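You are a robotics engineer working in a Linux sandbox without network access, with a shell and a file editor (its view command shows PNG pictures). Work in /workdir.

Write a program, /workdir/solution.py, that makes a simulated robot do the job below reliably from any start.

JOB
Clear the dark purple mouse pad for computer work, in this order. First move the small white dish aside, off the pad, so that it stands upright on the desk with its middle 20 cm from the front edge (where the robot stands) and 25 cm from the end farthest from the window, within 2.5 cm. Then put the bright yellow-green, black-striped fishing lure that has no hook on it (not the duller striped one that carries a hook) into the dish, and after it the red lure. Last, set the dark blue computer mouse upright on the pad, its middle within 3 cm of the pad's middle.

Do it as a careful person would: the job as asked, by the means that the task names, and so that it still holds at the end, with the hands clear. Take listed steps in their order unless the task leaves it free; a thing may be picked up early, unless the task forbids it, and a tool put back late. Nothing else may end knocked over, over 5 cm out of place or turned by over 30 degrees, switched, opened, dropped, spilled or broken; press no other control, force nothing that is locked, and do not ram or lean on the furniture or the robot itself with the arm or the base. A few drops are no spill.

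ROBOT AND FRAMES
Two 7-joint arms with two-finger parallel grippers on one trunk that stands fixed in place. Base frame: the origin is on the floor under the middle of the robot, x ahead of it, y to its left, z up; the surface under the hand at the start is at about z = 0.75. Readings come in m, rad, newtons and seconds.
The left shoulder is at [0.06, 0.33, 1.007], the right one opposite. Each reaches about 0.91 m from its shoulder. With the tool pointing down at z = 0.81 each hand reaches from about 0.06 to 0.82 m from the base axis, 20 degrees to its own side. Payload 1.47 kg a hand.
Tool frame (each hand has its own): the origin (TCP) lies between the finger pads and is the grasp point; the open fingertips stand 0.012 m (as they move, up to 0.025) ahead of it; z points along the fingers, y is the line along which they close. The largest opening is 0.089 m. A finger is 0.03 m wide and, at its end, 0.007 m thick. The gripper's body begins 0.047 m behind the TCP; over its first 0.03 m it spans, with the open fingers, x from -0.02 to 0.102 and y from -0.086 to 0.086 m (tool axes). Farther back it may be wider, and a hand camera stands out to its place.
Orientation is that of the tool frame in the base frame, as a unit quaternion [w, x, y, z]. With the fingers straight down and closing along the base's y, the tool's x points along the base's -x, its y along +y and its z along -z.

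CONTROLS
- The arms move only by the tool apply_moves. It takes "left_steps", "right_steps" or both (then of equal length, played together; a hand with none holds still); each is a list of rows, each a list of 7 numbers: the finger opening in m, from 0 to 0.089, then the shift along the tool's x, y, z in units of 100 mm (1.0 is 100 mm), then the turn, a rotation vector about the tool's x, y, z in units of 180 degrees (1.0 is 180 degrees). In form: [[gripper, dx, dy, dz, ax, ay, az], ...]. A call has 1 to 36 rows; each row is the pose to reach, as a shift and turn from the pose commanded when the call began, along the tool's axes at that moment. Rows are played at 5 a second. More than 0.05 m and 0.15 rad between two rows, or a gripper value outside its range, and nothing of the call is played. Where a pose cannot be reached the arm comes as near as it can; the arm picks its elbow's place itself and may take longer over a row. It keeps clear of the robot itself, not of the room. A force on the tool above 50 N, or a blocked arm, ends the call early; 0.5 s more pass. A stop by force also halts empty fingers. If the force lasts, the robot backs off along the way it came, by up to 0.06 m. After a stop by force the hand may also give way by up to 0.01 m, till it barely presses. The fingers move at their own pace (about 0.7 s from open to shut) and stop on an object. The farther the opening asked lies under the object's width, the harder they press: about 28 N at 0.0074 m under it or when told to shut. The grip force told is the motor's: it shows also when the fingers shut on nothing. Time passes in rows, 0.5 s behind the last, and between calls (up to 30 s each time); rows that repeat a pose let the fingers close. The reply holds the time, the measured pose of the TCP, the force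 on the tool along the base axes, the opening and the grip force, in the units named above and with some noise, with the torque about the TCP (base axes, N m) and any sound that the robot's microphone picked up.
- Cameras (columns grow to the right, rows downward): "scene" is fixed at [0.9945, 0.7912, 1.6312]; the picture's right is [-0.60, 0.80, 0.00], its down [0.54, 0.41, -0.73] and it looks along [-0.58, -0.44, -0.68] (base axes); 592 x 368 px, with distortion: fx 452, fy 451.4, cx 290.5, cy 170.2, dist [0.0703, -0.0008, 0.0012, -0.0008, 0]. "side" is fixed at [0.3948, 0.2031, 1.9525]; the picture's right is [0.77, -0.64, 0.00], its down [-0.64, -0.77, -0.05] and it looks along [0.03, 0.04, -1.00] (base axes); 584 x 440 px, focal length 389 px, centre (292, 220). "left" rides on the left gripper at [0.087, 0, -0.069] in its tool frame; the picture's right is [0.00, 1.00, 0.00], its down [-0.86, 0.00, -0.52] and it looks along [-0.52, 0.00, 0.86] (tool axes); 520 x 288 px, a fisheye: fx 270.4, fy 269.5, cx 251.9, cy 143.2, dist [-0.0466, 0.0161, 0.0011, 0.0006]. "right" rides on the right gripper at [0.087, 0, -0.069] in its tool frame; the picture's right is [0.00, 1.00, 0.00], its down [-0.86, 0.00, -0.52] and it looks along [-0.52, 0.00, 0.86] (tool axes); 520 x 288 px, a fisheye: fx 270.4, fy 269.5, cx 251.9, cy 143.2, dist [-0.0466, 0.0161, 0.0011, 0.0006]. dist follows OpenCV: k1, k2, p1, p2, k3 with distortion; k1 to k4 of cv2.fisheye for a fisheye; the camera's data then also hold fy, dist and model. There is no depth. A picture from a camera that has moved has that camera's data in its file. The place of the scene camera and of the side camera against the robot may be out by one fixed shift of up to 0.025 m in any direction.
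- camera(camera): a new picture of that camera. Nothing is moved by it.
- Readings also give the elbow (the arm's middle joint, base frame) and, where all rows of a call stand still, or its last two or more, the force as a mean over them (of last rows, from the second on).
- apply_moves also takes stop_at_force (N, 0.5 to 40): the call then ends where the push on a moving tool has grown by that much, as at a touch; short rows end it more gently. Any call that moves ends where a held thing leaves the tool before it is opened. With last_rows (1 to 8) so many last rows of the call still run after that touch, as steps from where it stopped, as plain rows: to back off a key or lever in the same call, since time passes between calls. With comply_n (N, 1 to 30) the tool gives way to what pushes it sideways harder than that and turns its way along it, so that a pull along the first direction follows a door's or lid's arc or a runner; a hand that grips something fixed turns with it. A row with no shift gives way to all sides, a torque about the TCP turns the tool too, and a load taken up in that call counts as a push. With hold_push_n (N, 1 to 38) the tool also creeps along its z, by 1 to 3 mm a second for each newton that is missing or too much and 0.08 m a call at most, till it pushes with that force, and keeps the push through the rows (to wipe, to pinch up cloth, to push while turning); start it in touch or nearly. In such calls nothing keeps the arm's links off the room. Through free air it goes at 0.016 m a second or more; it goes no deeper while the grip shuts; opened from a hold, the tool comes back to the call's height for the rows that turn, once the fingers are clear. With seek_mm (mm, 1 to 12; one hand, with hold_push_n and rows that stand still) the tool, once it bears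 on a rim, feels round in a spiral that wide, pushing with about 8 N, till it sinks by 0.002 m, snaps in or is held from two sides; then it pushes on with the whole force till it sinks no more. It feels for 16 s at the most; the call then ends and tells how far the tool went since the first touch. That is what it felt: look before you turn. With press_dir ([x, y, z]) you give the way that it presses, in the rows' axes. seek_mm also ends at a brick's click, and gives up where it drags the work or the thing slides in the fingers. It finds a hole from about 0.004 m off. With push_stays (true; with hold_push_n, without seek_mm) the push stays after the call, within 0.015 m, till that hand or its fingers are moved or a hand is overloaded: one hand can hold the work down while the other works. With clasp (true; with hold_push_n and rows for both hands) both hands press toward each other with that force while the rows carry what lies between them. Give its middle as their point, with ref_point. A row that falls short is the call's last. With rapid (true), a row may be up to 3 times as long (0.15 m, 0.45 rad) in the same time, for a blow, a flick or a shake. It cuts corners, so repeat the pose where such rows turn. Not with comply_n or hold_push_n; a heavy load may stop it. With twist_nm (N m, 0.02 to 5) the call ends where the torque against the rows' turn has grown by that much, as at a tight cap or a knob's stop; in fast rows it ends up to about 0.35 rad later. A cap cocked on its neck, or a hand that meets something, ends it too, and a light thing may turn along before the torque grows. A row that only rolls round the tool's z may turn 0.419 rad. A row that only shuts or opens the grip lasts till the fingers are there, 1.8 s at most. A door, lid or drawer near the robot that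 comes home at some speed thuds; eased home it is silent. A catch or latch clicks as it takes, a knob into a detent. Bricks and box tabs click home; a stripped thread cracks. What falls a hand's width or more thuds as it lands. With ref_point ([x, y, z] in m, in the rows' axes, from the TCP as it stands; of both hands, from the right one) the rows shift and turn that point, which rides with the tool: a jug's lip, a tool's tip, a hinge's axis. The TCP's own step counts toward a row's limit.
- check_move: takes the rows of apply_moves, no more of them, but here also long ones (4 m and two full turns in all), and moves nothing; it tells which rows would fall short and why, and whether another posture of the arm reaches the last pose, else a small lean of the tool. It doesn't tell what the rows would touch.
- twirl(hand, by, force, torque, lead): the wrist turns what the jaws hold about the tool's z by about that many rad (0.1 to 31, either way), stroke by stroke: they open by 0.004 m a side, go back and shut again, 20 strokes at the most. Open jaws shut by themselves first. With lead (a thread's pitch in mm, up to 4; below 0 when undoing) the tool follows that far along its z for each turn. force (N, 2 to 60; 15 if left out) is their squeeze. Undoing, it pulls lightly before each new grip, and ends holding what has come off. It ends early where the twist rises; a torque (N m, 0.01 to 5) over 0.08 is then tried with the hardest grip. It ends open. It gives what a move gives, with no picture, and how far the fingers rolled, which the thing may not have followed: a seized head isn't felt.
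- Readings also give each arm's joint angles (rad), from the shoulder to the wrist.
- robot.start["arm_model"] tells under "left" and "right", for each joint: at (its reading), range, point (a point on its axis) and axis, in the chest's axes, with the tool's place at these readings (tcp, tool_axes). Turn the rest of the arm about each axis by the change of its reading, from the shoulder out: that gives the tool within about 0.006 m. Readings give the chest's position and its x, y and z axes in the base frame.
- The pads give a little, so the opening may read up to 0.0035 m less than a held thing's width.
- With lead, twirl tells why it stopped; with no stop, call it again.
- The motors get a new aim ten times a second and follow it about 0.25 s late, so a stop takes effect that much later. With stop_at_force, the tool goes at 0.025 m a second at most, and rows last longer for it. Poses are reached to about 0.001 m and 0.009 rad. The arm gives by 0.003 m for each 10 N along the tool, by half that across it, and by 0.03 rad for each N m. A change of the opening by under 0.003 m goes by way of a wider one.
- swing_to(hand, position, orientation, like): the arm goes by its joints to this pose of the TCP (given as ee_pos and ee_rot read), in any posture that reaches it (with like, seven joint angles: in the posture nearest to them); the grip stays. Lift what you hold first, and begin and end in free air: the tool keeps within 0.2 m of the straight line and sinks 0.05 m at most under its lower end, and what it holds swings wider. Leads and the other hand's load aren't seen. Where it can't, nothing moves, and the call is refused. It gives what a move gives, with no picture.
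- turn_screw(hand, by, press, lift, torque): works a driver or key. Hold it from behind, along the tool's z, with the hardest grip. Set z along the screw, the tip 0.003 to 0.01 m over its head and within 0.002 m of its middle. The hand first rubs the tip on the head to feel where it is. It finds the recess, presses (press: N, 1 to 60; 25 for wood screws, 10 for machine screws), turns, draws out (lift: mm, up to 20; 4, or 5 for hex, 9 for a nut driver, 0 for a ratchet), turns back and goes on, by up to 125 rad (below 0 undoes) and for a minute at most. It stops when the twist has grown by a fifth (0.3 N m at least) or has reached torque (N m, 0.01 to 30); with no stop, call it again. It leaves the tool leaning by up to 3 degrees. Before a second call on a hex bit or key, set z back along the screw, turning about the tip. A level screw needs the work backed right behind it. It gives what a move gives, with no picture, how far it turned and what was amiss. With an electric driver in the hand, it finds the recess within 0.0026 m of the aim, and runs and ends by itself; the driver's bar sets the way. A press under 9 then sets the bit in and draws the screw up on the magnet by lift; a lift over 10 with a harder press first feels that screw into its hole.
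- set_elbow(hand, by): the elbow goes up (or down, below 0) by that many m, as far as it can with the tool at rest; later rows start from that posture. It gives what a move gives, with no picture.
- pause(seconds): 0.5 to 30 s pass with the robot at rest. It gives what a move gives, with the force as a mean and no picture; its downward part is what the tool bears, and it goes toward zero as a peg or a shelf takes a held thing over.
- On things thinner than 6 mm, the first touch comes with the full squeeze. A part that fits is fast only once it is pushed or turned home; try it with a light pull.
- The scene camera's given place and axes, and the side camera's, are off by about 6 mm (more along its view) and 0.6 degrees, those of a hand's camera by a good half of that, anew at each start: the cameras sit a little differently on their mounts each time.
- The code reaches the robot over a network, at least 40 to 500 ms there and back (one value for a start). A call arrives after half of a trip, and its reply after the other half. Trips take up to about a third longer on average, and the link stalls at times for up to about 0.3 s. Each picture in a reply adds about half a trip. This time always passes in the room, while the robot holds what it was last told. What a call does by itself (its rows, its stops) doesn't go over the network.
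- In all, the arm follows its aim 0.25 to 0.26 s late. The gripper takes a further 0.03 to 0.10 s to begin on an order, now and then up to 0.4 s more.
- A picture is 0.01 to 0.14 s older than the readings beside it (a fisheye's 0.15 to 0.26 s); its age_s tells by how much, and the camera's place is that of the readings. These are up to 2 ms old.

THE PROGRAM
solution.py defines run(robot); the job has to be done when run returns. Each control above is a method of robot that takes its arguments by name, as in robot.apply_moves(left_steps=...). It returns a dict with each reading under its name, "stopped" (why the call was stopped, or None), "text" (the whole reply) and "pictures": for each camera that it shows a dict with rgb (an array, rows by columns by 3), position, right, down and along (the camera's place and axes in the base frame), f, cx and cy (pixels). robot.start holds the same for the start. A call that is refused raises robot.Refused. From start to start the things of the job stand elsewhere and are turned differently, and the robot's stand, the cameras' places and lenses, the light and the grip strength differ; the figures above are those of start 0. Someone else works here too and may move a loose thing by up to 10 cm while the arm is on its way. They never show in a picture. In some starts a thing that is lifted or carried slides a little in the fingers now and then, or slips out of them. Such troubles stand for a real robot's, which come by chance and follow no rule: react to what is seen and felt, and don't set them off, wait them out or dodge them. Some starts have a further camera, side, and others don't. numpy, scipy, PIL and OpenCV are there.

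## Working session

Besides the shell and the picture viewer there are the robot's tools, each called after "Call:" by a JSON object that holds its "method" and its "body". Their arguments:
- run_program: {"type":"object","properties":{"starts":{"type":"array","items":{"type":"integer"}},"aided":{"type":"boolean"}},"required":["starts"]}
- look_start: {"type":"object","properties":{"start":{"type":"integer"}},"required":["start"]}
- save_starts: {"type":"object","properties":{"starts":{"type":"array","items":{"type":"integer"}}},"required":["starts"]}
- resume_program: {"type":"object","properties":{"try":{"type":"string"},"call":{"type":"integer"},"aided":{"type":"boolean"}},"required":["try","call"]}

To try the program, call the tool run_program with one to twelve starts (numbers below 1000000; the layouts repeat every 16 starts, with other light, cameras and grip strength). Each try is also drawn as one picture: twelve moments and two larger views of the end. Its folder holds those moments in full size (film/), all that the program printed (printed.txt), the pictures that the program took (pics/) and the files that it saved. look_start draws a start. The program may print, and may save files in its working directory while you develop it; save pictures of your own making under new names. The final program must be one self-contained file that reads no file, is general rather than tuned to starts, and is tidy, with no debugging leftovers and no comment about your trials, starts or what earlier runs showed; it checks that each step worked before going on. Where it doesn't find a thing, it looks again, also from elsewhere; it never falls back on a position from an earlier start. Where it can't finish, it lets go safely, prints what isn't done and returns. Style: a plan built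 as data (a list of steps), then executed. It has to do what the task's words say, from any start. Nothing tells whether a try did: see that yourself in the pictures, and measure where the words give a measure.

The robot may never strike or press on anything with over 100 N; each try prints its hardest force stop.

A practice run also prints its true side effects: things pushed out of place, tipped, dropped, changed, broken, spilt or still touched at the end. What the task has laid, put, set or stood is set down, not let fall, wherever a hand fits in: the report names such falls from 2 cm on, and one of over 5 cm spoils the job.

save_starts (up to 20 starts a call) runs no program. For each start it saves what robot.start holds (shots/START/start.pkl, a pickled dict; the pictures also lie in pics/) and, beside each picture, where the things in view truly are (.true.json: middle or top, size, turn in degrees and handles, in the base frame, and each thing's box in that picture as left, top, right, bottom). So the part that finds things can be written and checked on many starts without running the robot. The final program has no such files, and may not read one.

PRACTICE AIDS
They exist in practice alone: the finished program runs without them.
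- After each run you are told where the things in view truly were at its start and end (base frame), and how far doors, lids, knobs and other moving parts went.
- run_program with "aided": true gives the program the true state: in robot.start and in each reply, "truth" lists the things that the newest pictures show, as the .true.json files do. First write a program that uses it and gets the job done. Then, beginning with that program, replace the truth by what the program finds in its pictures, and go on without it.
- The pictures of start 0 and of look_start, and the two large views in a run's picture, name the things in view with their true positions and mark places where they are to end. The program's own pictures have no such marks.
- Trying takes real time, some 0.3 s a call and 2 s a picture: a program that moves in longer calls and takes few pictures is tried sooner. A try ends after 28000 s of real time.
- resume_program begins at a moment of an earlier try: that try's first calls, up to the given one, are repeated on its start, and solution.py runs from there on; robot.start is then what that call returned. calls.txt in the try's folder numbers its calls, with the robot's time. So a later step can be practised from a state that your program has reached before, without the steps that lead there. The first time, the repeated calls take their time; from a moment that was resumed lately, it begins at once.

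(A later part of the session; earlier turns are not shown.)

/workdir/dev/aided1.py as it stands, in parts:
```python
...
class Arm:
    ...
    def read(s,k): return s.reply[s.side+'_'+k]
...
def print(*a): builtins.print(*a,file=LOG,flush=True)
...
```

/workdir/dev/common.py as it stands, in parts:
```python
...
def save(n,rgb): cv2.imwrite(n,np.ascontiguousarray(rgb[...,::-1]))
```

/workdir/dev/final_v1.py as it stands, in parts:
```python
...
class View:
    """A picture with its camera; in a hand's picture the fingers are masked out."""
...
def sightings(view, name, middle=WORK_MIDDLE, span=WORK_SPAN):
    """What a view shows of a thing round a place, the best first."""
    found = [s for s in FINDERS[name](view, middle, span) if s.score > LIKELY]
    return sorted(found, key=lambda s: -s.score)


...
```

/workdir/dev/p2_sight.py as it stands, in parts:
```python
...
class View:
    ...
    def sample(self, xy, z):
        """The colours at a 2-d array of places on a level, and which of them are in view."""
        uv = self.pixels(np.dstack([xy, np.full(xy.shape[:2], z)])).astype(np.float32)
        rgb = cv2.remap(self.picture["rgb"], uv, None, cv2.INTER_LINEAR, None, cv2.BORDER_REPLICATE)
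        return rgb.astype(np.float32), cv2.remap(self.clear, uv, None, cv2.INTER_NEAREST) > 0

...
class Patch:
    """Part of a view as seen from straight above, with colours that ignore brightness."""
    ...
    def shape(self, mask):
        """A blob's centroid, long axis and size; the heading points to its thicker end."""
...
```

View /workdir/dev/a.png

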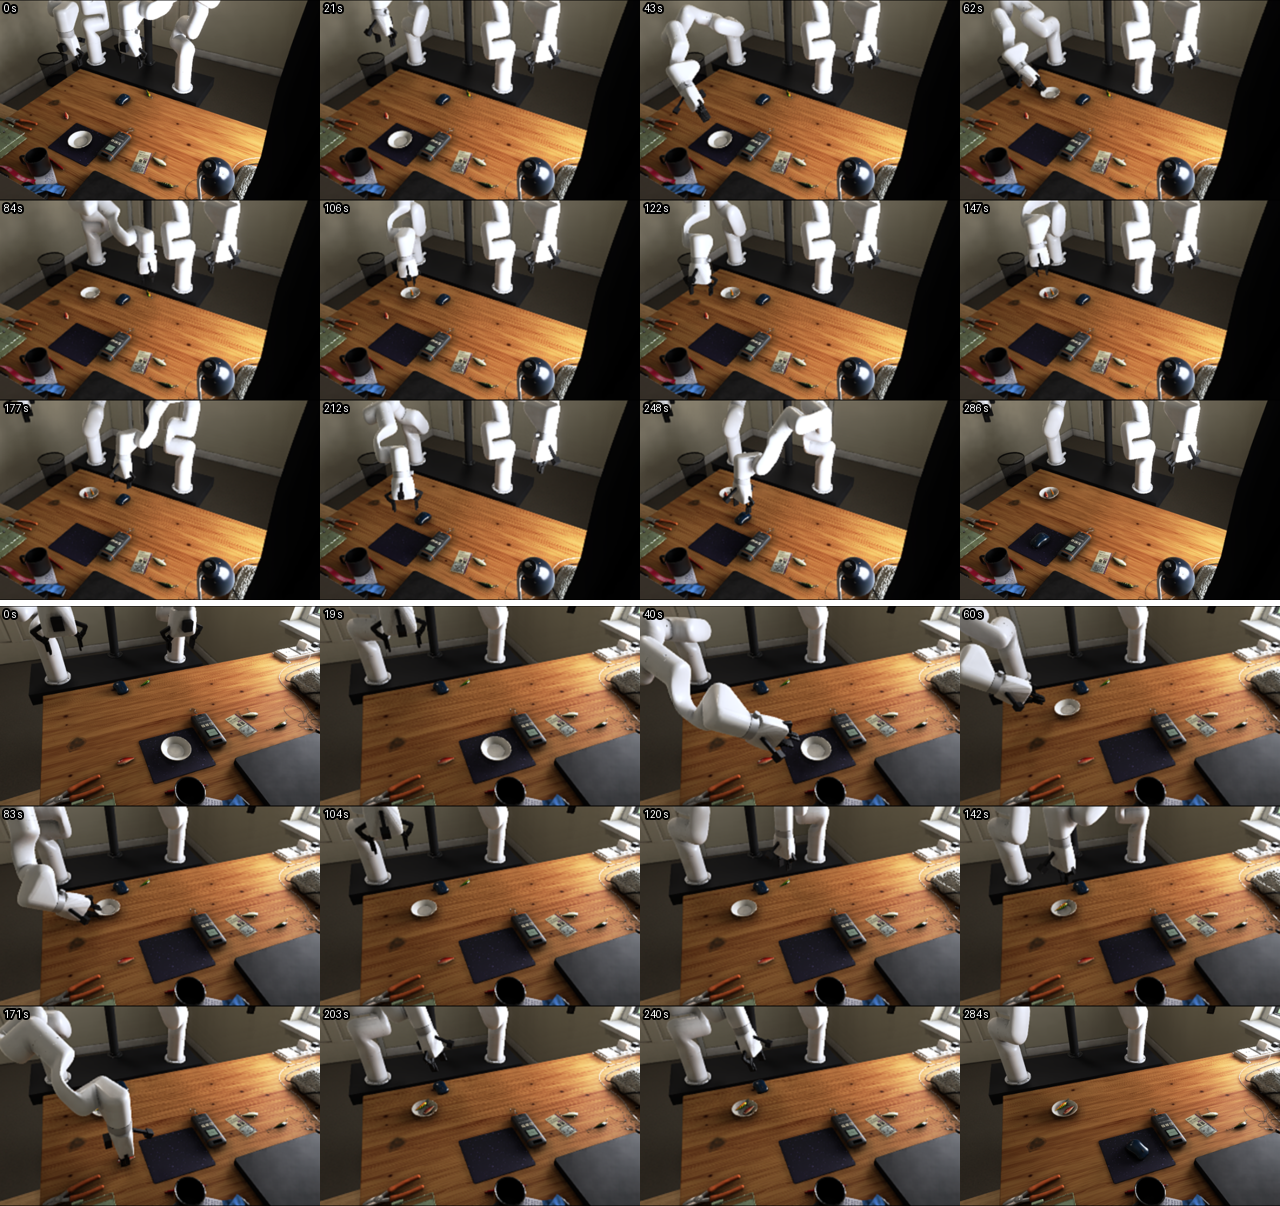

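Call:
{"method": "run_program", "body": {"starts": [3001,3002,3003,3004,3005,3006,3007,3008], "aided": false}}

```text
start 3001: the program ran to its end; ended at 216 s after 108 calls; force stops 0; side effects: none; picture: runs/025_start3001/film.png
truly, at the start (base frame, m): trinket dish middle [0.71, 0.105, 0.765], turned -90.0 degrees; desk front top [0.335, 0.27, 0.75], turned -90.0 degrees; lime lure middle [0.336, 0.371, 0.756], turned -49.0 degrees; red lure middle [0.553, -0.184, 0.756], turned 28.0 degrees; computer mouse middle [0.25, 0.118, 0.769], turned 116.0 degrees; mouse pad middle [0.71, 0.105, 0.751], turned -91.0 degrees; scale hook middle [0.531, 0.267, 0.757], turned to -0.1 degrees (shut -100.0, open 100.0); battery lid middle [0.6, 0.265, 0.778], turned to -0.0 degrees (shut 0.0, open 120.0); scroll wheel middle [0.228, 0.107, 0.771], turned to 0.0 degrees (shut 0.0, open 360.0); scale unit button middle [0.648, 0.247, 0.78], slid to -0.0 (shut 0.0, open 0.002); scale zero button middle [0.648, 0.265, 0.78], slid to -0.0 (shut 0.0, open 0.002); scale power button middle [0.649, 0.282, 0.78], slid to -0.0 (shut 0.0, open 0.002); fish scale middle [0.655, 0.265, 0.764], turned -91.0 degrees
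truly, at the end (base frame, m): trinket dish middle [0.4, -0.092, 0.762], turned -77.0 degrees; desk front top [0.335, 0.27, 0.75], turned -90.0 degrees; lime lure middle [0.381, -0.101, 0.77], turned -42.0 degrees; red lure middle [0.409, -0.086, 0.764], turned -35.0 degrees; computer mouse middle [0.708, 0.105, 0.771], turned 120.0 degrees; mouse pad middle [0.71, 0.105, 0.751], turned -91.0 degrees
truly, parts that move: scale hook turns from -100 (shut) to 100 (open) degrees: -0.1 at the start, -0.1 to -0.1 on the way, -0.1 at the end; battery lid turns from 0 (shut) to 120 (open) degrees: -0 at the start, -0 to -0 on the way, -0 at the end; scroll wheel turns from 0 (shut) to 360 (open) degrees: 0 at the start, 0 to 0 on the way, -0 at the end; scale unit button slides from 0 (shut) to 2 (open) mm: -0 at the start, -0 to -0 on the way, -0 at the end; scale zero button slides from 0 (shut) to 2 (open) mm: -0 at the start, -0 to -0 on the way, -0 at the end; scale power button slides from 0 (shut) to 2 (open) mm: -0 at the start, -0 to -0 on the way, -0 at the end; link pack lid turns from 0 (shut) to 170 (open) degrees: -0 at the start, -0 to -0 on the way, -0 at the end; load stem slides from -1 (shut) to 6 (open) mm: -0 at the start, -0 to -0 on the way, -0 at the end
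dish -> place on the desk: done
yellow-green lure -> dish: done
red lure -> dish: done
mouse -> pad: done

start 3002: the program ran to its end; ended at 244 s after 123 calls; force stops 0; side effects: none; picture: runs/025_start3002/film.png
truly, at the start (base frame, m): trinket dish middle [0.709, 0.106, 0.765], turned -90.0 degrees; desk front top [0.335, 0.27, 0.75], turned -90.0 degrees; lime lure middle [0.259, 0.272, 0.756], turned -50.0 degrees; red lure middle [0.663, -0.121, 0.756], turned -152.0 degrees; computer mouse middle [0.311, 0.145, 0.769], turned -166.0 degrees; mouse pad middle [0.709, 0.106, 0.751], turned -90.0 degrees; scale hook middle [0.531, 0.267, 0.757], turned to -0.1 degrees (shut -100.0, open 100.0); battery lid middle [0.6, 0.266, 0.778], turned to -0.0 degrees (shut 0.0, open 120.0); scroll wheel middle [0.317, 0.121, 0.771], turned to 0.0 degrees (shut 0.0, open 360.0); scale zero button middle [0.648, 0.265, 0.78], slid to -0.0 (shut 0.0, open 0.002); scale power button middle [0.649, 0.283, 0.78], slid to -0.0 (shut 0.0, open 0.002); scale unit button middle [0.648, 0.248, 0.78], slid to -0.0 (shut 0.0, open 0.002); fish scale middle [0.655, 0.265, 0.764], turned -91.0 degrees; treble hook middle [0.6, 0.496, 0.757], turned 170.0 degrees; small link pack middle [0.667, 0.416, 0.754], turned -77.0 degrees; shad lure middle [0.634, 0.481, 0.757], turned -99.0 degrees
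truly, at the end (base frame, m): trinket dish middle [0.411, -0.092, 0.762], turned -90.0 degrees; desk front top [0.335, 0.27, 0.75], turned -90.0 degrees; lime lure middle [0.399, -0.084, 0.769], turned -114.0 degrees; red lure middle [0.425, -0.102, 0.764], turned -108.0 degrees; computer mouse middle [0.704, 0.106, 0.771], turned 136.0 degrees; mouse pad middle [0.709, 0.105, 0.751], turned -91.0 degrees
truly, parts that move: scale hook turns from -100 (shut) to 100 (open) degrees: -0.1 at the start, -0.1 to -0.1 on the way, -0.1 at the end; battery lid turns from 0 (shut) to 120 (open) degrees: -0 at the start, -0 to -0 on the way, -0 at the end; scroll wheel turns from 0 (shut) to 360 (open) degrees: 0 at the start, 0 to 0 on the way, -0 at the end; scale zero button slides from 0 (shut) to 2 (open) mm: -0 at the start, -0 to -0 on the way, -0 at the end; scale power button slides from 0 (shut) to 2 (open) mm: -0 at the start, -0 to -0 on the way, -0 at the end; scale unit button slides from 0 (shut) to 2 (open) mm: -0 at the start, -0 to -0 on the way, -0 at the end; tackle box catch turns from 0 (shut) to 30 (open) degrees: -0 at the start, -0 to -0 on the way, -0 at the end; link pack lid turns from 0 (shut) to 170 (open) degrees: -0 at the start, -0 to -0 on the way, -0 at the end
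Trying anew: stopped in row 8 (right hand): the held thing left the tool; the commanded pose is now the measured one.
dish -> place on the desk: done
yellow-green lure -> dish: done
red lure -> dish: done
mouse -> pad: done

start 3003: the program ran to its end; ended at 245 s after 110 calls; force stops 0; side effects: none; picture: runs/025_start3003/film.png
truly, at the start (base frame, m): trinket dish middle [0.76, 0.105, 0.765], turned -90.0 degrees; desk front top [0.385, 0.27, 0.75], turned -90.0 degrees; lime lure middle [0.287, 0.348, 0.756], turned 79.0 degrees; red lure middle [0.579, -0.108, 0.756], turned 148.0 degrees; computer mouse middle [0.455, 0.197, 0.769], turned 83.0 degrees; mouse pad middle [0.76, 0.105, 0.751], turned -91.0 degrees; scroll wheel middle [0.431, 0.2, 0.771], turned to 0.0 degrees (shut 0.0, open 360.0); scale hook middle [0.581, 0.267, 0.757], turned to -0.1 degrees (shut -100.0, open 100.0); battery lid middle [0.65, 0.265, 0.778], turned to -0.0 degrees (shut 0.0, open 120.0); scale zero button middle [0.698, 0.265, 0.78], slid to -0.0 (shut 0.0, open 0.002); scale power button middle [0.699, 0.282, 0.78], slid to -0.0 (shut 0.0, open 0.002); scale unit button middle [0.698, 0.247, 0.78], slid to -0.0 (shut 0.0, open 0.002); fish scale middle [0.705, 0.265, 0.764], turned -91.0 degrees; shad lure middle [0.684, 0.481, 0.757], turned -99.0 degrees; small link pack middle [0.717, 0.415, 0.754], turned -77.0 degrees
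truly, at the end (base frame, m): trinket dish middle [0.458, -0.09, 0.762], turned -118.0 degrees; desk front top [0.385, 0.27, 0.75], turned -90.0 degrees; lime lure middle [0.447, -0.103, 0.769], turned -13.0 degrees; red lure middle [0.457, -0.068, 0.765], turned 166.0 degrees; computer mouse middle [0.764, 0.108, 0.771], turned 78.0 degrees; mouse pad middle [0.76, 0.105, 0.751], turned -91.0 degrees
truly, parts that move: scroll wheel turns from 0 (shut) to 360 (open) degrees: 0 at the start, 0 to 0 on the way, 0 at the end; scale hook turns from -100 (shut) to 100 (open) degrees: -0.1 at the start, -0.1 to -0.1 on the way, -0.1 at the end; battery lid turns from 0 (shut) to 120 (open) degrees: -0 at the start, -0 to -0 on the way, -0 at the end; scale zero button slides from 0 (shut) to 2 (open) mm: -0 at the start, -0 to -0 on the way, -0 at the end; scale power button slides from 0 (shut) to 2 (open) mm: -0 at the start, -0 to -0 on the way, -0 at the end; scale unit button slides from 0 (shut) to 2 (open) mm: -0 at the start, -0 to -0 on the way, -0 at the end; link pack lid turns from 0 (shut) to 170 (open) degrees: -0 at the start, -0 to -0 on the way, -0 at the end; battery lid catch turns from 0 (shut) to 30 (open) degrees: -0 at the start, -0 to -0 on the way, -0 at the end
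dish -> place on the desk: done
yellow-green lure -> dish: done
red lure -> dish: done
mouse -> pad: done

start 3004: the program ran to its end; ended at 233 s after 108 calls; force stops 0; side effects: none; picture: runs/025_start3004/film.png
truly, at the start (base frame, m): trinket dish middle [0.76, 0.105, 0.765], turned -90.0 degrees; desk front top [0.385, 0.27, 0.75], turned -90.0 degrees; lime lure middle [0.355, 0.246, 0.756], turned 18.0 degrees; red lure middle [0.641, -0.08, 0.756], turned -22.0 degrees; computer mouse middle [0.359, 0.108, 0.769], turned 130.0 degrees; mouse pad middle [0.76, 0.105, 0.751], turned -91.0 degrees; scale hook middle [0.581, 0.267, 0.757], turned to -0.1 degrees (shut -100.0, open 100.0); battery lid middle [0.65, 0.265, 0.778], turned to -0.0 degrees (shut 0.0, open 120.0); scroll wheel middle [0.341, 0.092, 0.771], turned to 0.0 degrees (shut 0.0, open 360.0); scale power button middle [0.699, 0.282, 0.78], slid to -0.0 (shut 0.0, open 0.002); scale zero button middle [0.698, 0.265, 0.78], slid to -0.0 (shut 0.0, open 0.002); scale unit button middle [0.698, 0.247, 0.78], slid to -0.0 (shut 0.0, open 0.002); fish scale middle [0.705, 0.265, 0.764], turned -91.0 degrees; shad lure middle [0.684, 0.481, 0.757], turned -99.0 degrees; small link pack middle [0.717, 0.415, 0.754], turned -77.0 degrees; link pack lid middle [0.753, 0.421, 0.76], turned to -0.0 degrees (shut 0.0, open 170.0)
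truly, at the end (base frame, m): trinket dish middle [0.452, -0.098, 0.762], turned -119.0 degrees; desk front top [0.385, 0.27, 0.75], turned -90.0 degrees; lime lure middle [0.455, -0.111, 0.769], turned 16.0 degrees; red lure middle [0.45, -0.077, 0.765], turned 17.0 degrees; computer mouse middle [0.758, 0.107, 0.771], turned 90.0 degrees; mouse pad middle [0.76, 0.105, 0.751], turned -91.0 degrees
truly, parts that move: scale hook turns from -100 (shut) to 100 (open) degrees: -0.1 at the start, -0.1 to -0.1 on the way, -0.1 at the end; battery lid turns from 0 (shut) to 120 (open) degrees: -0 at the start, -0 to -0 on the way, -0 at the end; scroll wheel turns from 0 (shut) to 360 (open) degrees: 0 at the start, 0 to 0 on the way, -0 at the end; scale power button slides from 0 (shut) to 2 (open) mm: -0 at the start, -0 to -0 on the way, -0 at the end; scale zero button slides from 0 (shut) to 2 (open) mm: -0 at the start, -0 to -0 on the way, -0 at the end; scale unit button slides from 0 (shut) to 2 (open) mm: -0 at the start, -0 to -0 on the way, -0 at the end; link pack lid turns from 0 (shut) to 170 (open) degrees: -0 at the start, -0 to -0 on the way, -0 at the end; load stem slides from -1 (shut) to 6 (open) mm: -0 at the start, -0 to -0 on the way, -0 at the end
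dish -> place on the desk: done
yellow-green lure -> dish: done
red lure -> dish: done
mouse -> pad: done

start 3005: the program ran to its end; ended at 232 s after 111 calls; force stops 0; side effects: none; picture: runs/025_start3005/film.png
truly, at the start (base frame, m): trinket dish middle [0.71, 0.105, 0.765], turned -90.0 degrees; desk front top [0.335, 0.27, 0.75], turned -90.0 degrees; lime lure middle [0.388, 0.48, 0.756], turned 143.0 degrees; red lure middle [0.715, -0.078, 0.756], turned -177.0 degrees; computer mouse middle [0.34, 0.08, 0.769], turned 61.0 degrees; mouse pad middle [0.71, 0.105, 0.751], turned -91.0 degrees; scale hook middle [0.531, 0.267, 0.757], turned to -0.1 degrees (shut -100.0, open 100.0); battery lid middle [0.6, 0.265, 0.778], turned to -0.0 degrees (shut 0.0, open 120.0); scale power button middle [0.649, 0.282, 0.78], slid to -0.0 (shut 0.0, open 0.002); scale zero button middle [0.648, 0.265, 0.78], slid to -0.0 (shut 0.0, open 0.002); scale unit button middle [0.648, 0.247, 0.78], slid to -0.0 (shut 0.0, open 0.002); treble hook middle [0.608, 0.446, 0.757], turned 175.0 degrees; fish scale middle [0.655, 0.265, 0.764], turned -91.0 degrees; shad lure middle [0.634, 0.481, 0.757], turned -99.0 degrees; small link pack middle [0.667, 0.415, 0.754], turned -77.0 degrees; scroll wheel middle [0.319, 0.091, 0.771], turned to 0.0 degrees (shut 0.0, open 360.0)
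truly, at the end (base frame, m): trinket dish middle [0.396, -0.097, 0.762], turned -74.0 degrees; desk front top [0.335, 0.27, 0.75], turned -90.0 degrees; lime lure middle [0.401, -0.083, 0.77], turned 144.0 degrees; red lure middle [0.38, -0.11, 0.765], turned 146.0 degrees; computer mouse middle [0.709, 0.105, 0.771], turned 60.0 degrees; mouse pad middle [0.71, 0.105, 0.751], turned -91.0 degrees
truly, parts that move: scale hook turns from -100 (shut) to 100 (open) degrees: -0.1 at the start, -0.1 to -0.1 on the way, -0.1 at the end; battery lid turns from 0 (shut) to 120 (open) degrees: -0 at the start, -0 to -0 on the way, -0 at the end; scale power button slides from 0 (shut) to 2 (open) mm: -0 at the start, -0 to -0 on the way, -0 at the end; scale zero button slides from 0 (shut) to 2 (open) mm: -0 at the start, -0 to -0 on the way, -0 at the end; scale unit button slides from 0 (shut) to 2 (open) mm: -0 at the start, -0 to -0 on the way, -0 at the end; scroll wheel turns from 0 (shut) to 360 (open) degrees: 0 at the start, 0 to 0 on the way, 0 at the end; tackle box catch turns from 0 (shut) to 30 (open) degrees: -0 at the start, -0 to -0 on the way, -0 at the end; link pack lid turns from 0 (shut) to 170 (open) degrees: -0 at the start, -0 to -0 on the way, -0 at the end
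dish -> place on the desk: done
yellow-green lure -> dish: done
red lure -> dish: done
mouse -> pad: done

start 3006: the program ran to its end; ended at 241 s after 110 calls; force stops 0; side effects: none; picture: runs/025_start3006/film.png
truly, at the start (base frame, m): trinket dish middle [0.76, 0.055, 0.765], turned -90.0 degrees; desk front top [0.385, 0.22, 0.75], turned -90.0 degrees; lime lure middle [0.342, 0.409, 0.756], turned 174.0 degrees; red lure middle [0.598, -0.211, 0.756], turned -138.0 degrees; computer mouse middle [0.377, 0.036, 0.769], turned 58.0 degrees; mouse pad middle [0.76, 0.055, 0.751], turned -91.0 degrees; scale hook middle [0.581, 0.217, 0.757], turned to -0.1 degrees (shut -100.0, open 100.0); battery lid middle [0.65, 0.215, 0.778], turned to -0.0 degrees (shut 0.0, open 120.0); scale unit button middle [0.698, 0.197, 0.78], slid to -0.0 (shut 0.0, open 0.002); scale zero button middle [0.698, 0.215, 0.78], slid to -0.0 (shut 0.0, open 0.002); scale power button middle [0.699, 0.232, 0.78], slid to -0.0 (shut 0.0, open 0.002); scroll wheel middle [0.357, 0.049, 0.771], turned to 0.0 degrees (shut 0.0, open 360.0); fish scale middle [0.705, 0.215, 0.764], turned -91.0 degrees; small link pack middle [0.717, 0.365, 0.754], turned -77.0 degrees; shad lure middle [0.684, 0.431, 0.757], turned -99.0 degrees; link pack lid middle [0.753, 0.371, 0.76], turned to -0.0 degrees (shut 0.0, open 170.0)
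truly, at the end (base frame, m): trinket dish middle [0.453, -0.155, 0.762], turned -93.0 degrees; desk front top [0.385, 0.22, 0.75], turned -90.0 degrees; lime lure middle [0.457, -0.136, 0.77], turned 174.0 degrees; red lure middle [0.445, -0.173, 0.765], turned 173.0 degrees; computer mouse middle [0.761, 0.056, 0.771], turned 61.0 degrees; mouse pad middle [0.76, 0.056, 0.751], turned -90.0 degrees
truly, parts that move: scale hook turns from -100 (shut) to 100 (open) degrees: -0.1 at the start, -0.1 to -0.1 on the way, -0.1 at the end; battery lid turns from 0 (shut) to 120 (open) degrees: -0 at the start, -0 to -0 on the way, -0 at the end; scale unit button slides from 0 (shut) to 2 (open) mm: -0 at the start, -0 to -0 on the way, -0 at the end; scale zero button slides from 0 (shut) to 2 (open) mm: -0 at the start, -0 to -0 on the way, -0 at the end; scale power button slides from 0 (shut) to 2 (open) mm: -0 at the start, -0 to -0 on the way, -0 at the end; scroll wheel turns from 0 (shut) to 360 (open) degrees: 0 at the start, 0 to 0 on the way, 0 at the end; link pack lid turns from 0 (shut) to 170 (open) degrees: -0 at the start, -0 to -0 on the way, -0 at the end; battery lid catch turns from 0 (shut) to 30 (open) degrees: -0 at the start, -0 to -0 on the way, -0 at the end
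dish -> place on the desk: done
yellow-green lure -> dish: done
red lure -> dish: done
mouse -> pad: done

start 3007: the program ran to its end; ended at 213 s after 106 calls; force stops 0; side effects: none; picture: runs/025_start3007/film.png
truly, at the start (base frame, m): trinket dish middle [0.71, 0.105, 0.765], turned -90.0 degrees; desk front top [0.335, 0.27, 0.75], turned -90.0 degrees; lime lure middle [0.309, 0.213, 0.756], turned -80.0 degrees; red lure middle [0.61, -0.071, 0.756], turned -24.0 degrees; computer mouse middle [0.404, 0.111, 0.769], turned -21.0 degrees; mouse pad middle [0.71, 0.105, 0.751], turned -91.0 degrees; scroll wheel middle [0.413, 0.133, 0.771], turned to 0.0 degrees (shut 0.0, open 360.0); scale hook middle [0.531, 0.267, 0.757], turned to -0.1 degrees (shut -100.0, open 100.0); scale ring middle [0.557, 0.266, 0.764], turned to 15.1 degrees (shut -100.0, open 100.0); load stem middle [0.568, 0.266, 0.764], slid to -0.0 (shut -0.001, open 0.006); battery lid middle [0.6, 0.265, 0.778], turned to -0.0 degrees (shut 0.0, open 120.0); pliers middle [0.743, -0.252, 0.758], turned -82.0 degrees; scale unit button middle [0.648, 0.247, 0.78], slid to -0.0 (shut 0.0, open 0.002); scale zero button middle [0.648, 0.265, 0.78], slid to -0.0 (shut 0.0, open 0.002); scale power button middle [0.649, 0.282, 0.78], slid to -0.0 (shut 0.0, open 0.002); tackle box catch middle [0.802, -0.24, 0.779], turned to -0.0 degrees (shut 0.0, open 30.0)
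truly, at the end (base frame, m): trinket dish middle [0.417, -0.098, 0.762], turned -77.0 degrees; desk front top [0.335, 0.27, 0.75], turned -90.0 degrees; lime lure middle [0.405, -0.09, 0.769], turned -121.0 degrees; red lure middle [0.437, -0.104, 0.765], turned 59.0 degrees; computer mouse middle [0.706, 0.105, 0.771], turned -60.0 degrees; mouse pad middle [0.71, 0.105, 0.751], turned -91.0 degrees
truly, parts that move: scroll wheel turns from 0 (shut) to 360 (open) degrees: 0 at the start, 0 to 0 on the way, -0 at the end; scale hook turns from -100 (shut) to 100 (open) degrees: -0.1 at the start, -0.1 to -0.1 on the way, -0.1 at the end; scale ring turns from -100 (shut) to 100 (open) degrees: 15.1 at the start, 15.1 to 15.1 on the way, 15.1 at the end; load stem slides from -1 (shut) to 6 (open) mm: -0 at the start, -0 to -0 on the way, -0 at the end; battery lid turns from 0 (shut) to 120 (open) degrees: -0 at the start, -0 to -0 on the way, -0 at the end; scale unit button slides from 0 (shut) to 2 (open) mm: -0 at the start, -0 to -0 on the way, -0 at the end; scale zero button slides from 0 (shut) to 2 (open) mm: -0 at the start, -0 to -0 on the way, -0 at the end; scale power button slides from 0 (shut) to 2 (open) mm: -0 at the start, -0 to -0 on the way, -0 at the end
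dish -> place on the desk: done
yellow-green lure -> dish: done
red lure -> dish: done
mouse -> pad: done

start 3008: the program ran to its end; ended at 281 s after 141 calls; force stops 0; side effects: computer mouse was let fall 3 cm into its place; picture: runs/025_start3008/film.png
truly, at the start (base frame, m): trinket dish middle [0.71, 0.155, 0.765], turned -90.0 degrees; desk front top [0.335, 0.32, 0.75], turned -90.0 degrees; lime lure middle [0.236, 0.257, 0.756], turned 89.0 degrees; red lure middle [0.664, -0.153, 0.756], turned 10.0 degrees; computer mouse middle [0.402, 0.227, 0.769], turned 29.0 degrees; mouse pad middle [0.71, 0.155, 0.751], turned -91.0 degrees; battery lid middle [0.6, 0.315, 0.778], turned to -0.0 degrees (shut 0.0, open 120.0); scale hook middle [0.531, 0.317, 0.757], turned to -0.1 degrees (shut -100.0, open 100.0); scale power button middle [0.649, 0.332, 0.78], slid to -0.0 (shut 0.0, open 0.002); scale zero button middle [0.648, 0.315, 0.78], slid to -0.0 (shut 0.0, open 0.002); scale unit button middle [0.648, 0.297, 0.78], slid to -0.0 (shut 0.0, open 0.002); fish scale middle [0.655, 0.315, 0.764], turned -91.0 degrees; scroll wheel middle [0.39, 0.249, 0.771], turned to 0.0 degrees (shut 0.0, open 360.0); shad lure middle [0.634, 0.531, 0.757], turned -99.0 degrees; small link pack middle [0.667, 0.465, 0.754], turned -77.0 degrees; link pack lid middle [0.703, 0.471, 0.76], turned to -0.0 degrees (shut 0.0, open 170.0)
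truly, at the end (base frame, m): trinket dish middle [0.4, -0.05, 0.762], turned -106.0 degrees; desk front top [0.335, 0.32, 0.75], turned -90.0 degrees; lime lure middle [0.414, -0.063, 0.769], turned 65.0 degrees; red lure middle [0.399, -0.043, 0.764], turned 87.0 degrees; computer mouse middle [0.719, 0.144, 0.771], turned 45.0 degrees; mouse pad middle [0.71, 0.155, 0.751], turned -91.0 degrees
truly, parts that move: battery lid turns from 0 (shut) to 120 (open) degrees: -0 at the start, -0 to -0 on the way, -0 at the end; scale hook turns from -100 (shut) to 100 (open) degrees: -0.1 at the start, -0.1 to -0.1 on the way, -0.1 at the end; scale power button slides from 0 (shut) to 2 (open) mm: -0 at the start, -0 to -0 on the way, -0 at the end; scale zero button slides from 0 (shut) to 2 (open) mm: -0 at the start, -0 to -0 on the way, -0 at the end; scale unit button slides from 0 (shut) to 2 (open) mm: -0 at the start, -0 to -0 on the way, -0 at the end; scroll wheel turns from 0 (shut) to 360 (open) degrees: 0 at the start, 0 to 0 on the way, -0 at the end; link pack lid turns from 0 (shut) to 170 (open) degrees: -0 at the start, -0 to -0 on the way, -0 at the end; tackle box catch turns from 0 (shut) to 30 (open) degrees: -0 at the start, -0 to -0 on the way, -0 at the end
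Trying anew: stopped in row 17 (right hand): the held thing left the tool; the commanded pose is now the measured one.
Trying anew: stopped in row 8 (left hand): the held thing left the tool; the commanded pose is now the measured one.
Trying anew: stopped in row 14 (left hand): the held thing left the tool; the commanded pose is now the measured one.
dish -> place on the desk: done
yellow-green lure -> dish: done
red lure -> dish: done
mouse -> pad: done
```

```bash
cd /workdir
ls runs/025_start3007/pics | head -8; cat runs/025_start3007/pics/$(ls runs/025_start3007/pics | grep json | tail -1); cat > dev/placeerr.py <<'E'
import sys, glob, json, numpy as np, importlib.util
from PIL import Image
sp=importlib.util.spec_from_file_location('sol','/workdir/dev/final_v1.py'); S=importlib.util.module_from_spec(sp); sp.loader.exec_module(S)
T={208:(.394,-.049,.40,-.05),209:(.405,-.148,.4,-.15),210:(.403,-.101,.4,-.1),211:(.408,-.05,.4,-.05),212:(.405,-.142,.4,-.15),213:(.401,-.051,.4,-.05),214:(.406,-.148,.4,-.15),215:(.403,-.109,.4,-.1),
216:(.402,-.104,.4,-.1),217:(.414,-.096,.4,-.1),218:(.413,-.095,.4,-.1),219:(.449,-.095,.45,-.1),220:(.452,-.094,.45,-.1),221:(.396,-.104,.4,-.1),222:(.45,-.143,.45,-.15),223:(.404,-.101,.4,-.1),
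3001:(.4,-.092,.4,-.1),3002:(.411,-.092,.4,-.1),3003:(.458,-.09,.45,-.1),3004:(.452,-.098,.45,-.1),3005:(.396,-.097,.4,-.1),3006:(.453,-.155,.45,-.15),3007:(.417,-.098,.4,-.1),3008:(.4,-.05,.4,-.05)}
def load(f):
    c=json.load(open(f)); c={k:(np.array(v) if isinstance(v,list) else v) for k,v in c.items()}; c['rgb']=np.array(Image.open(f[:-5]+'.png').convert('RGB')); return c
rows=[]
for s,(dx,dy,gx,gy) in T.items():
    fs=sorted(glob.glob(f'/workdir/runs/02[345]_start{s}/pics/*right.json'))
    res=[]
    for f in fs:
        c=load(f)
        if abs(c['position'][2]-1.145)<0.02 and abs(c['position'][0]-gx-0.11)<0.03 and abs(c['position'][1]-gy+.08)<0.03 and abs(c['right'][0])<0.05:
            v=S.View(c); v.clear[200:, :110]=0; v.clear[200:,400:]=0
            p=S.sightings(v,S.PLACE); d=S.sightings(v,S.DISH,np.array([dx,dy]),.1)
            if p and d: res.append((p[0].xy,d[0].xy,p[0].heading))
    if not res: print(s,'none'); continue
    p,d,h=res[-1]; r=1000*np.r_[p-[gx,gy], d-[dx,dy], (p-[gx,gy])-(d-[dx,dy]), d-p, res[0][1]-res[0][0], dx-gx,dy-gy]
    rows.append(r); print(s,' | '.join('%5.1f %5.1f'%tuple(x) for x in r.reshape(-1,2)), '%.1f'%np.degrees(h))
rows=np.array(rows); print('cols: place err | dish err | relative err | seen offset last | seen offset first | true offset'); print(rows.mean(0).round(1)); print(rows.std(0).round(1))
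E
python3 dev/placeerr.py
```

```text
000_left.json
000_left.png
000_right.json
000_right.png
000_scene.json
000_scene.png
000_side.json
000_side.png
{"position": [0.7235, 0.1186, 1.0484], "right": [0.5584, -0.8295, 0.0008], "down": [-0.8288, -0.5579, 0.0429], "along": [-0.0351, -0.0247, -0.9991], "f": 270.4, "cx": 251.9, "cy": 143.2, "fy": 269.5, "dist": [-0.0466, 0.0161, 0.0011, 0.0006], "model": "fisheye", "age_s": 0.203}208  -1.3  -2.0 |  -2.0  -3.7 |   0.7   1.7 |  -6.7  -0.7 |  -3.5  -2.9 |  -6.0   1.0 0.3
209   0.0   2.0 |   0.6   1.4 |  -0.6   0.6 |   5.6   1.4 |   2.2   0.0 |   5.0   2.0 0.0
210  -0.7   2.0 |  -5.6  -3.2 |   4.9   5.2 |  -1.9  -6.2 |  -5.2   0.1 |   3.0  -1.0 0.2
211   4.3   5.1 |   2.8   0.9 |   1.4   4.1 |   6.6  -4.1 |   3.0  -0.6 |   8.0   0.0 -0.5
212   7.2   1.4 |   2.5  -3.6 |   4.7   5.0 |   0.3   3.0 |   0.6  -3.2 |   5.0   8.0 0.3
213   4.8   7.3 |   1.9   4.4 |   3.0   2.9 |  -2.0  -3.9 |   3.2  -0.8 |   1.0  -1.0 -0.4
214   1.6   7.6 |  -0.4   6.0 |   2.0   1.6 |   4.0   0.4 |   1.6  11.7 |   6.0   2.0 -0.4
215   0.0   0.0 |  -0.1  -0.2 |   0.1   0.2 |   2.9  -9.2 |  -2.0  -8.7 |   3.0  -9.0 0.0
216   4.2   2.9 |   3.4   3.1 |   0.8  -0.2 |   1.2  -3.8 |   4.4  -0.3 |   2.0  -4.0 0.5
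217   6.4   0.0 |   5.4  -0.4 |   0.9   0.4 |  13.1   3.6 |   5.9  -3.4 |  14.0   4.0 0.1
218  10.0   8.8 |   2.4   1.0 |   7.6   7.8 |   5.4  -2.8 |  -0.6  -4.0 |  13.0   5.0 0.0
219  -0.1   2.6 |  -0.7   5.4 |   0.6  -2.8 |  -1.6   7.8 |   4.4   5.4 |  -1.0   5.0 0.0
220   2.5   0.0 |   1.0  -0.1 |   1.5   0.1 |   0.5   5.9 |   0.7   1.1 |   2.0   6.0 0.3
221   2.9   2.6 |   1.5   1.4 |   1.4   1.2 |  -5.4  -5.2 |   2.3   0.9 |  -4.0  -4.0 -0.3
222  -3.7  -1.8 |  -5.9  -3.2 |   2.2   1.4 |  -2.2   5.6 |  -1.4   0.3 |   0.0   7.0 0.5
223  -2.0   0.0 |  -2.7  -2.2 |   0.7   2.2 |   3.3  -3.2 |  -1.9  -0.6 |   4.0  -1.0 0.0
3001  -3.6   0.0 |  -2.1   2.4 |  -1.5  -2.4 |   1.5  10.4 |  -0.3   5.6 |   0.0   8.0 0.5
3002   6.0  10.0 |  -0.2   3.0 |   6.2   7.0 |   4.8   1.0 |   1.4   0.8 |  11.0   8.0 0.0
3003   9.1   1.9 |   4.3  -0.7 |   4.8   2.6 |   3.2   7.4 |   0.6  -1.0 |   8.0  10.0 -0.2
3004   1.3  -2.0 |   0.8   0.3 |   0.5  -2.3 |   1.5   4.3 |   2.1  -0.8 |   2.0   2.0 -0.3
3005  -4.0   6.0 |  -4.5   4.2 |   0.5   1.8 |  -4.5   1.2 |   1.7   5.0 |  -4.0   3.0 -0.0
3006   3.0   0.4 |  -0.2  -0.2 |   3.2   0.6 |  -0.2  -5.6 |  -1.0  -0.8 |   3.0  -5.0 -0.3
3007   6.8   5.2 |   5.4   3.7 |   1.5   1.5 |  15.5   0.5 |   6.8   1.2 |  17.0   2.0 -0.2
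3008  -0.2  -4.0 |   0.9  -1.8 |  -1.1  -2.2 |   1.1   2.2 |   1.0   2.5 |   0.0   0.0 0.1
cols: place err | dish err | relative err | seen offset last | seen offset first | true offset
[2.3 2.3 0.4 0.7 1.9 1.6 1.9 0.4 1.1 0.3 3.8 2. ]
[3.9 3.6 3.  2.8 2.2 2.7 5.1 4.9 2.8 3.8 5.6 4.6]
```

```bash
cd /workdir && cat > dev/edgeview.py <<'E'
import sys; sys.argv=['x']
src=open('/workdir/dev/placeerr.py').read().split('rows=[]')[0]; exec(src)
import cv2
out=[]
for s in (218,3002,210,215):
    dx,dy,gx,gy=T[s]
    for f in sorted(glob.glob(f'/workdir/runs/02[345]_start{s}/pics/*right.json'))[::-1]:
        c=load(f)
        if abs(c['position'][2]-1.145)<0.02 and abs(c['position'][0]-gx-0.11)<0.03 and abs(c['position'][1]-gy+.08)<0.03 and abs(c['right'][0])<0.05: break
    v=S.View(c); mid=np.array([gx-.2+.04,gy-.25+.04])
    p=S.Patch(v,mid,.08,.75,.0005); rgb,_=v.sample(p.xy,.75)
    im=np.clip(255*(rgb/255)**.6,0,255).astype(np.uint8)
    im[80,::6]=(0,255,0); im[::6,80]=(0,255,0)
    q=S.Patch(v,mid,.08,.75,.002); w=q.wood&(q.yellow>.38)&(q.light>25)
    m=cv2.resize(np.uint8(w)*255,im.shape[1::-1],interpolation=0); m=np.dstack([m]*3); m[80,::6]=(0,255,0); m[::6,80]=(0,255,0)
    out.append(np.vstack([im,m]))
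    print(s,'front  light',q.light[50:70,14:28].mean(0).round(0)); print('     yellow',q.yellow[50:70,14:28].mean(0).round(2)); print('     red',q.red[50:70,14:28].mean(0).round(2))
Image.fromarray(np.hstack(out)).save('/workdir/dev/a.png')
E
python3 dev/edgeview.py
```

```text
218 front  light [ 9.  9.  8.  8.  8.  8.  8.  8.  8. 12. 24. 42. 58. 66.]
     yellow [0.09 0.06 0.06 0.07 0.1  0.12 0.14 0.21 0.37 0.6  0.66 0.6  0.58 0.59]
     red [0.18 0.19 0.19 0.18 0.17 0.17 0.2  0.29 0.47 0.54 0.47 0.41 0.39 0.4 ]
3002 front  light [ 9.  9.  9.  8.  8.  8.  7.  9. 17. 36. 59. 71. 72. 70.]
     yellow [0.09 0.08 0.06 0.03 0.01 0.04 0.14 0.43 0.68 0.62 0.56 0.58 0.64 0.69]
     red [0.18 0.17 0.18 0.18 0.19 0.22 0.36 0.56 0.54 0.44 0.39 0.4  0.43 0.45]
210 front  light [ 7.  7.  7.  7. 12. 25. 42. 57. 63. 64. 63. 63. 64. 64.]
     yellow [0.04 0.05 0.11 0.29 0.55 0.63 0.59 0.57 0.6  0.65 0.68 0.69 0.69 0.69]
     red [0.14 0.16 0.24 0.39 0.47 0.43 0.39 0.38 0.39 0.41 0.42 0.42 0.42 0.41]
215 front  light [10. 10. 10.  9. 11. 22. 43. 66. 79. 81. 79. 79. 80. 80.]
     yellow [0.15 0.16 0.21 0.36 0.68 0.78 0.65 0.58 0.59 0.64 0.68 0.68 0.68 0.67]
     red [0.18 0.2  0.27 0.42 0.57 0.53 0.44 0.4  0.4  0.42 0.44 0.45 0.45 0.44]
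```

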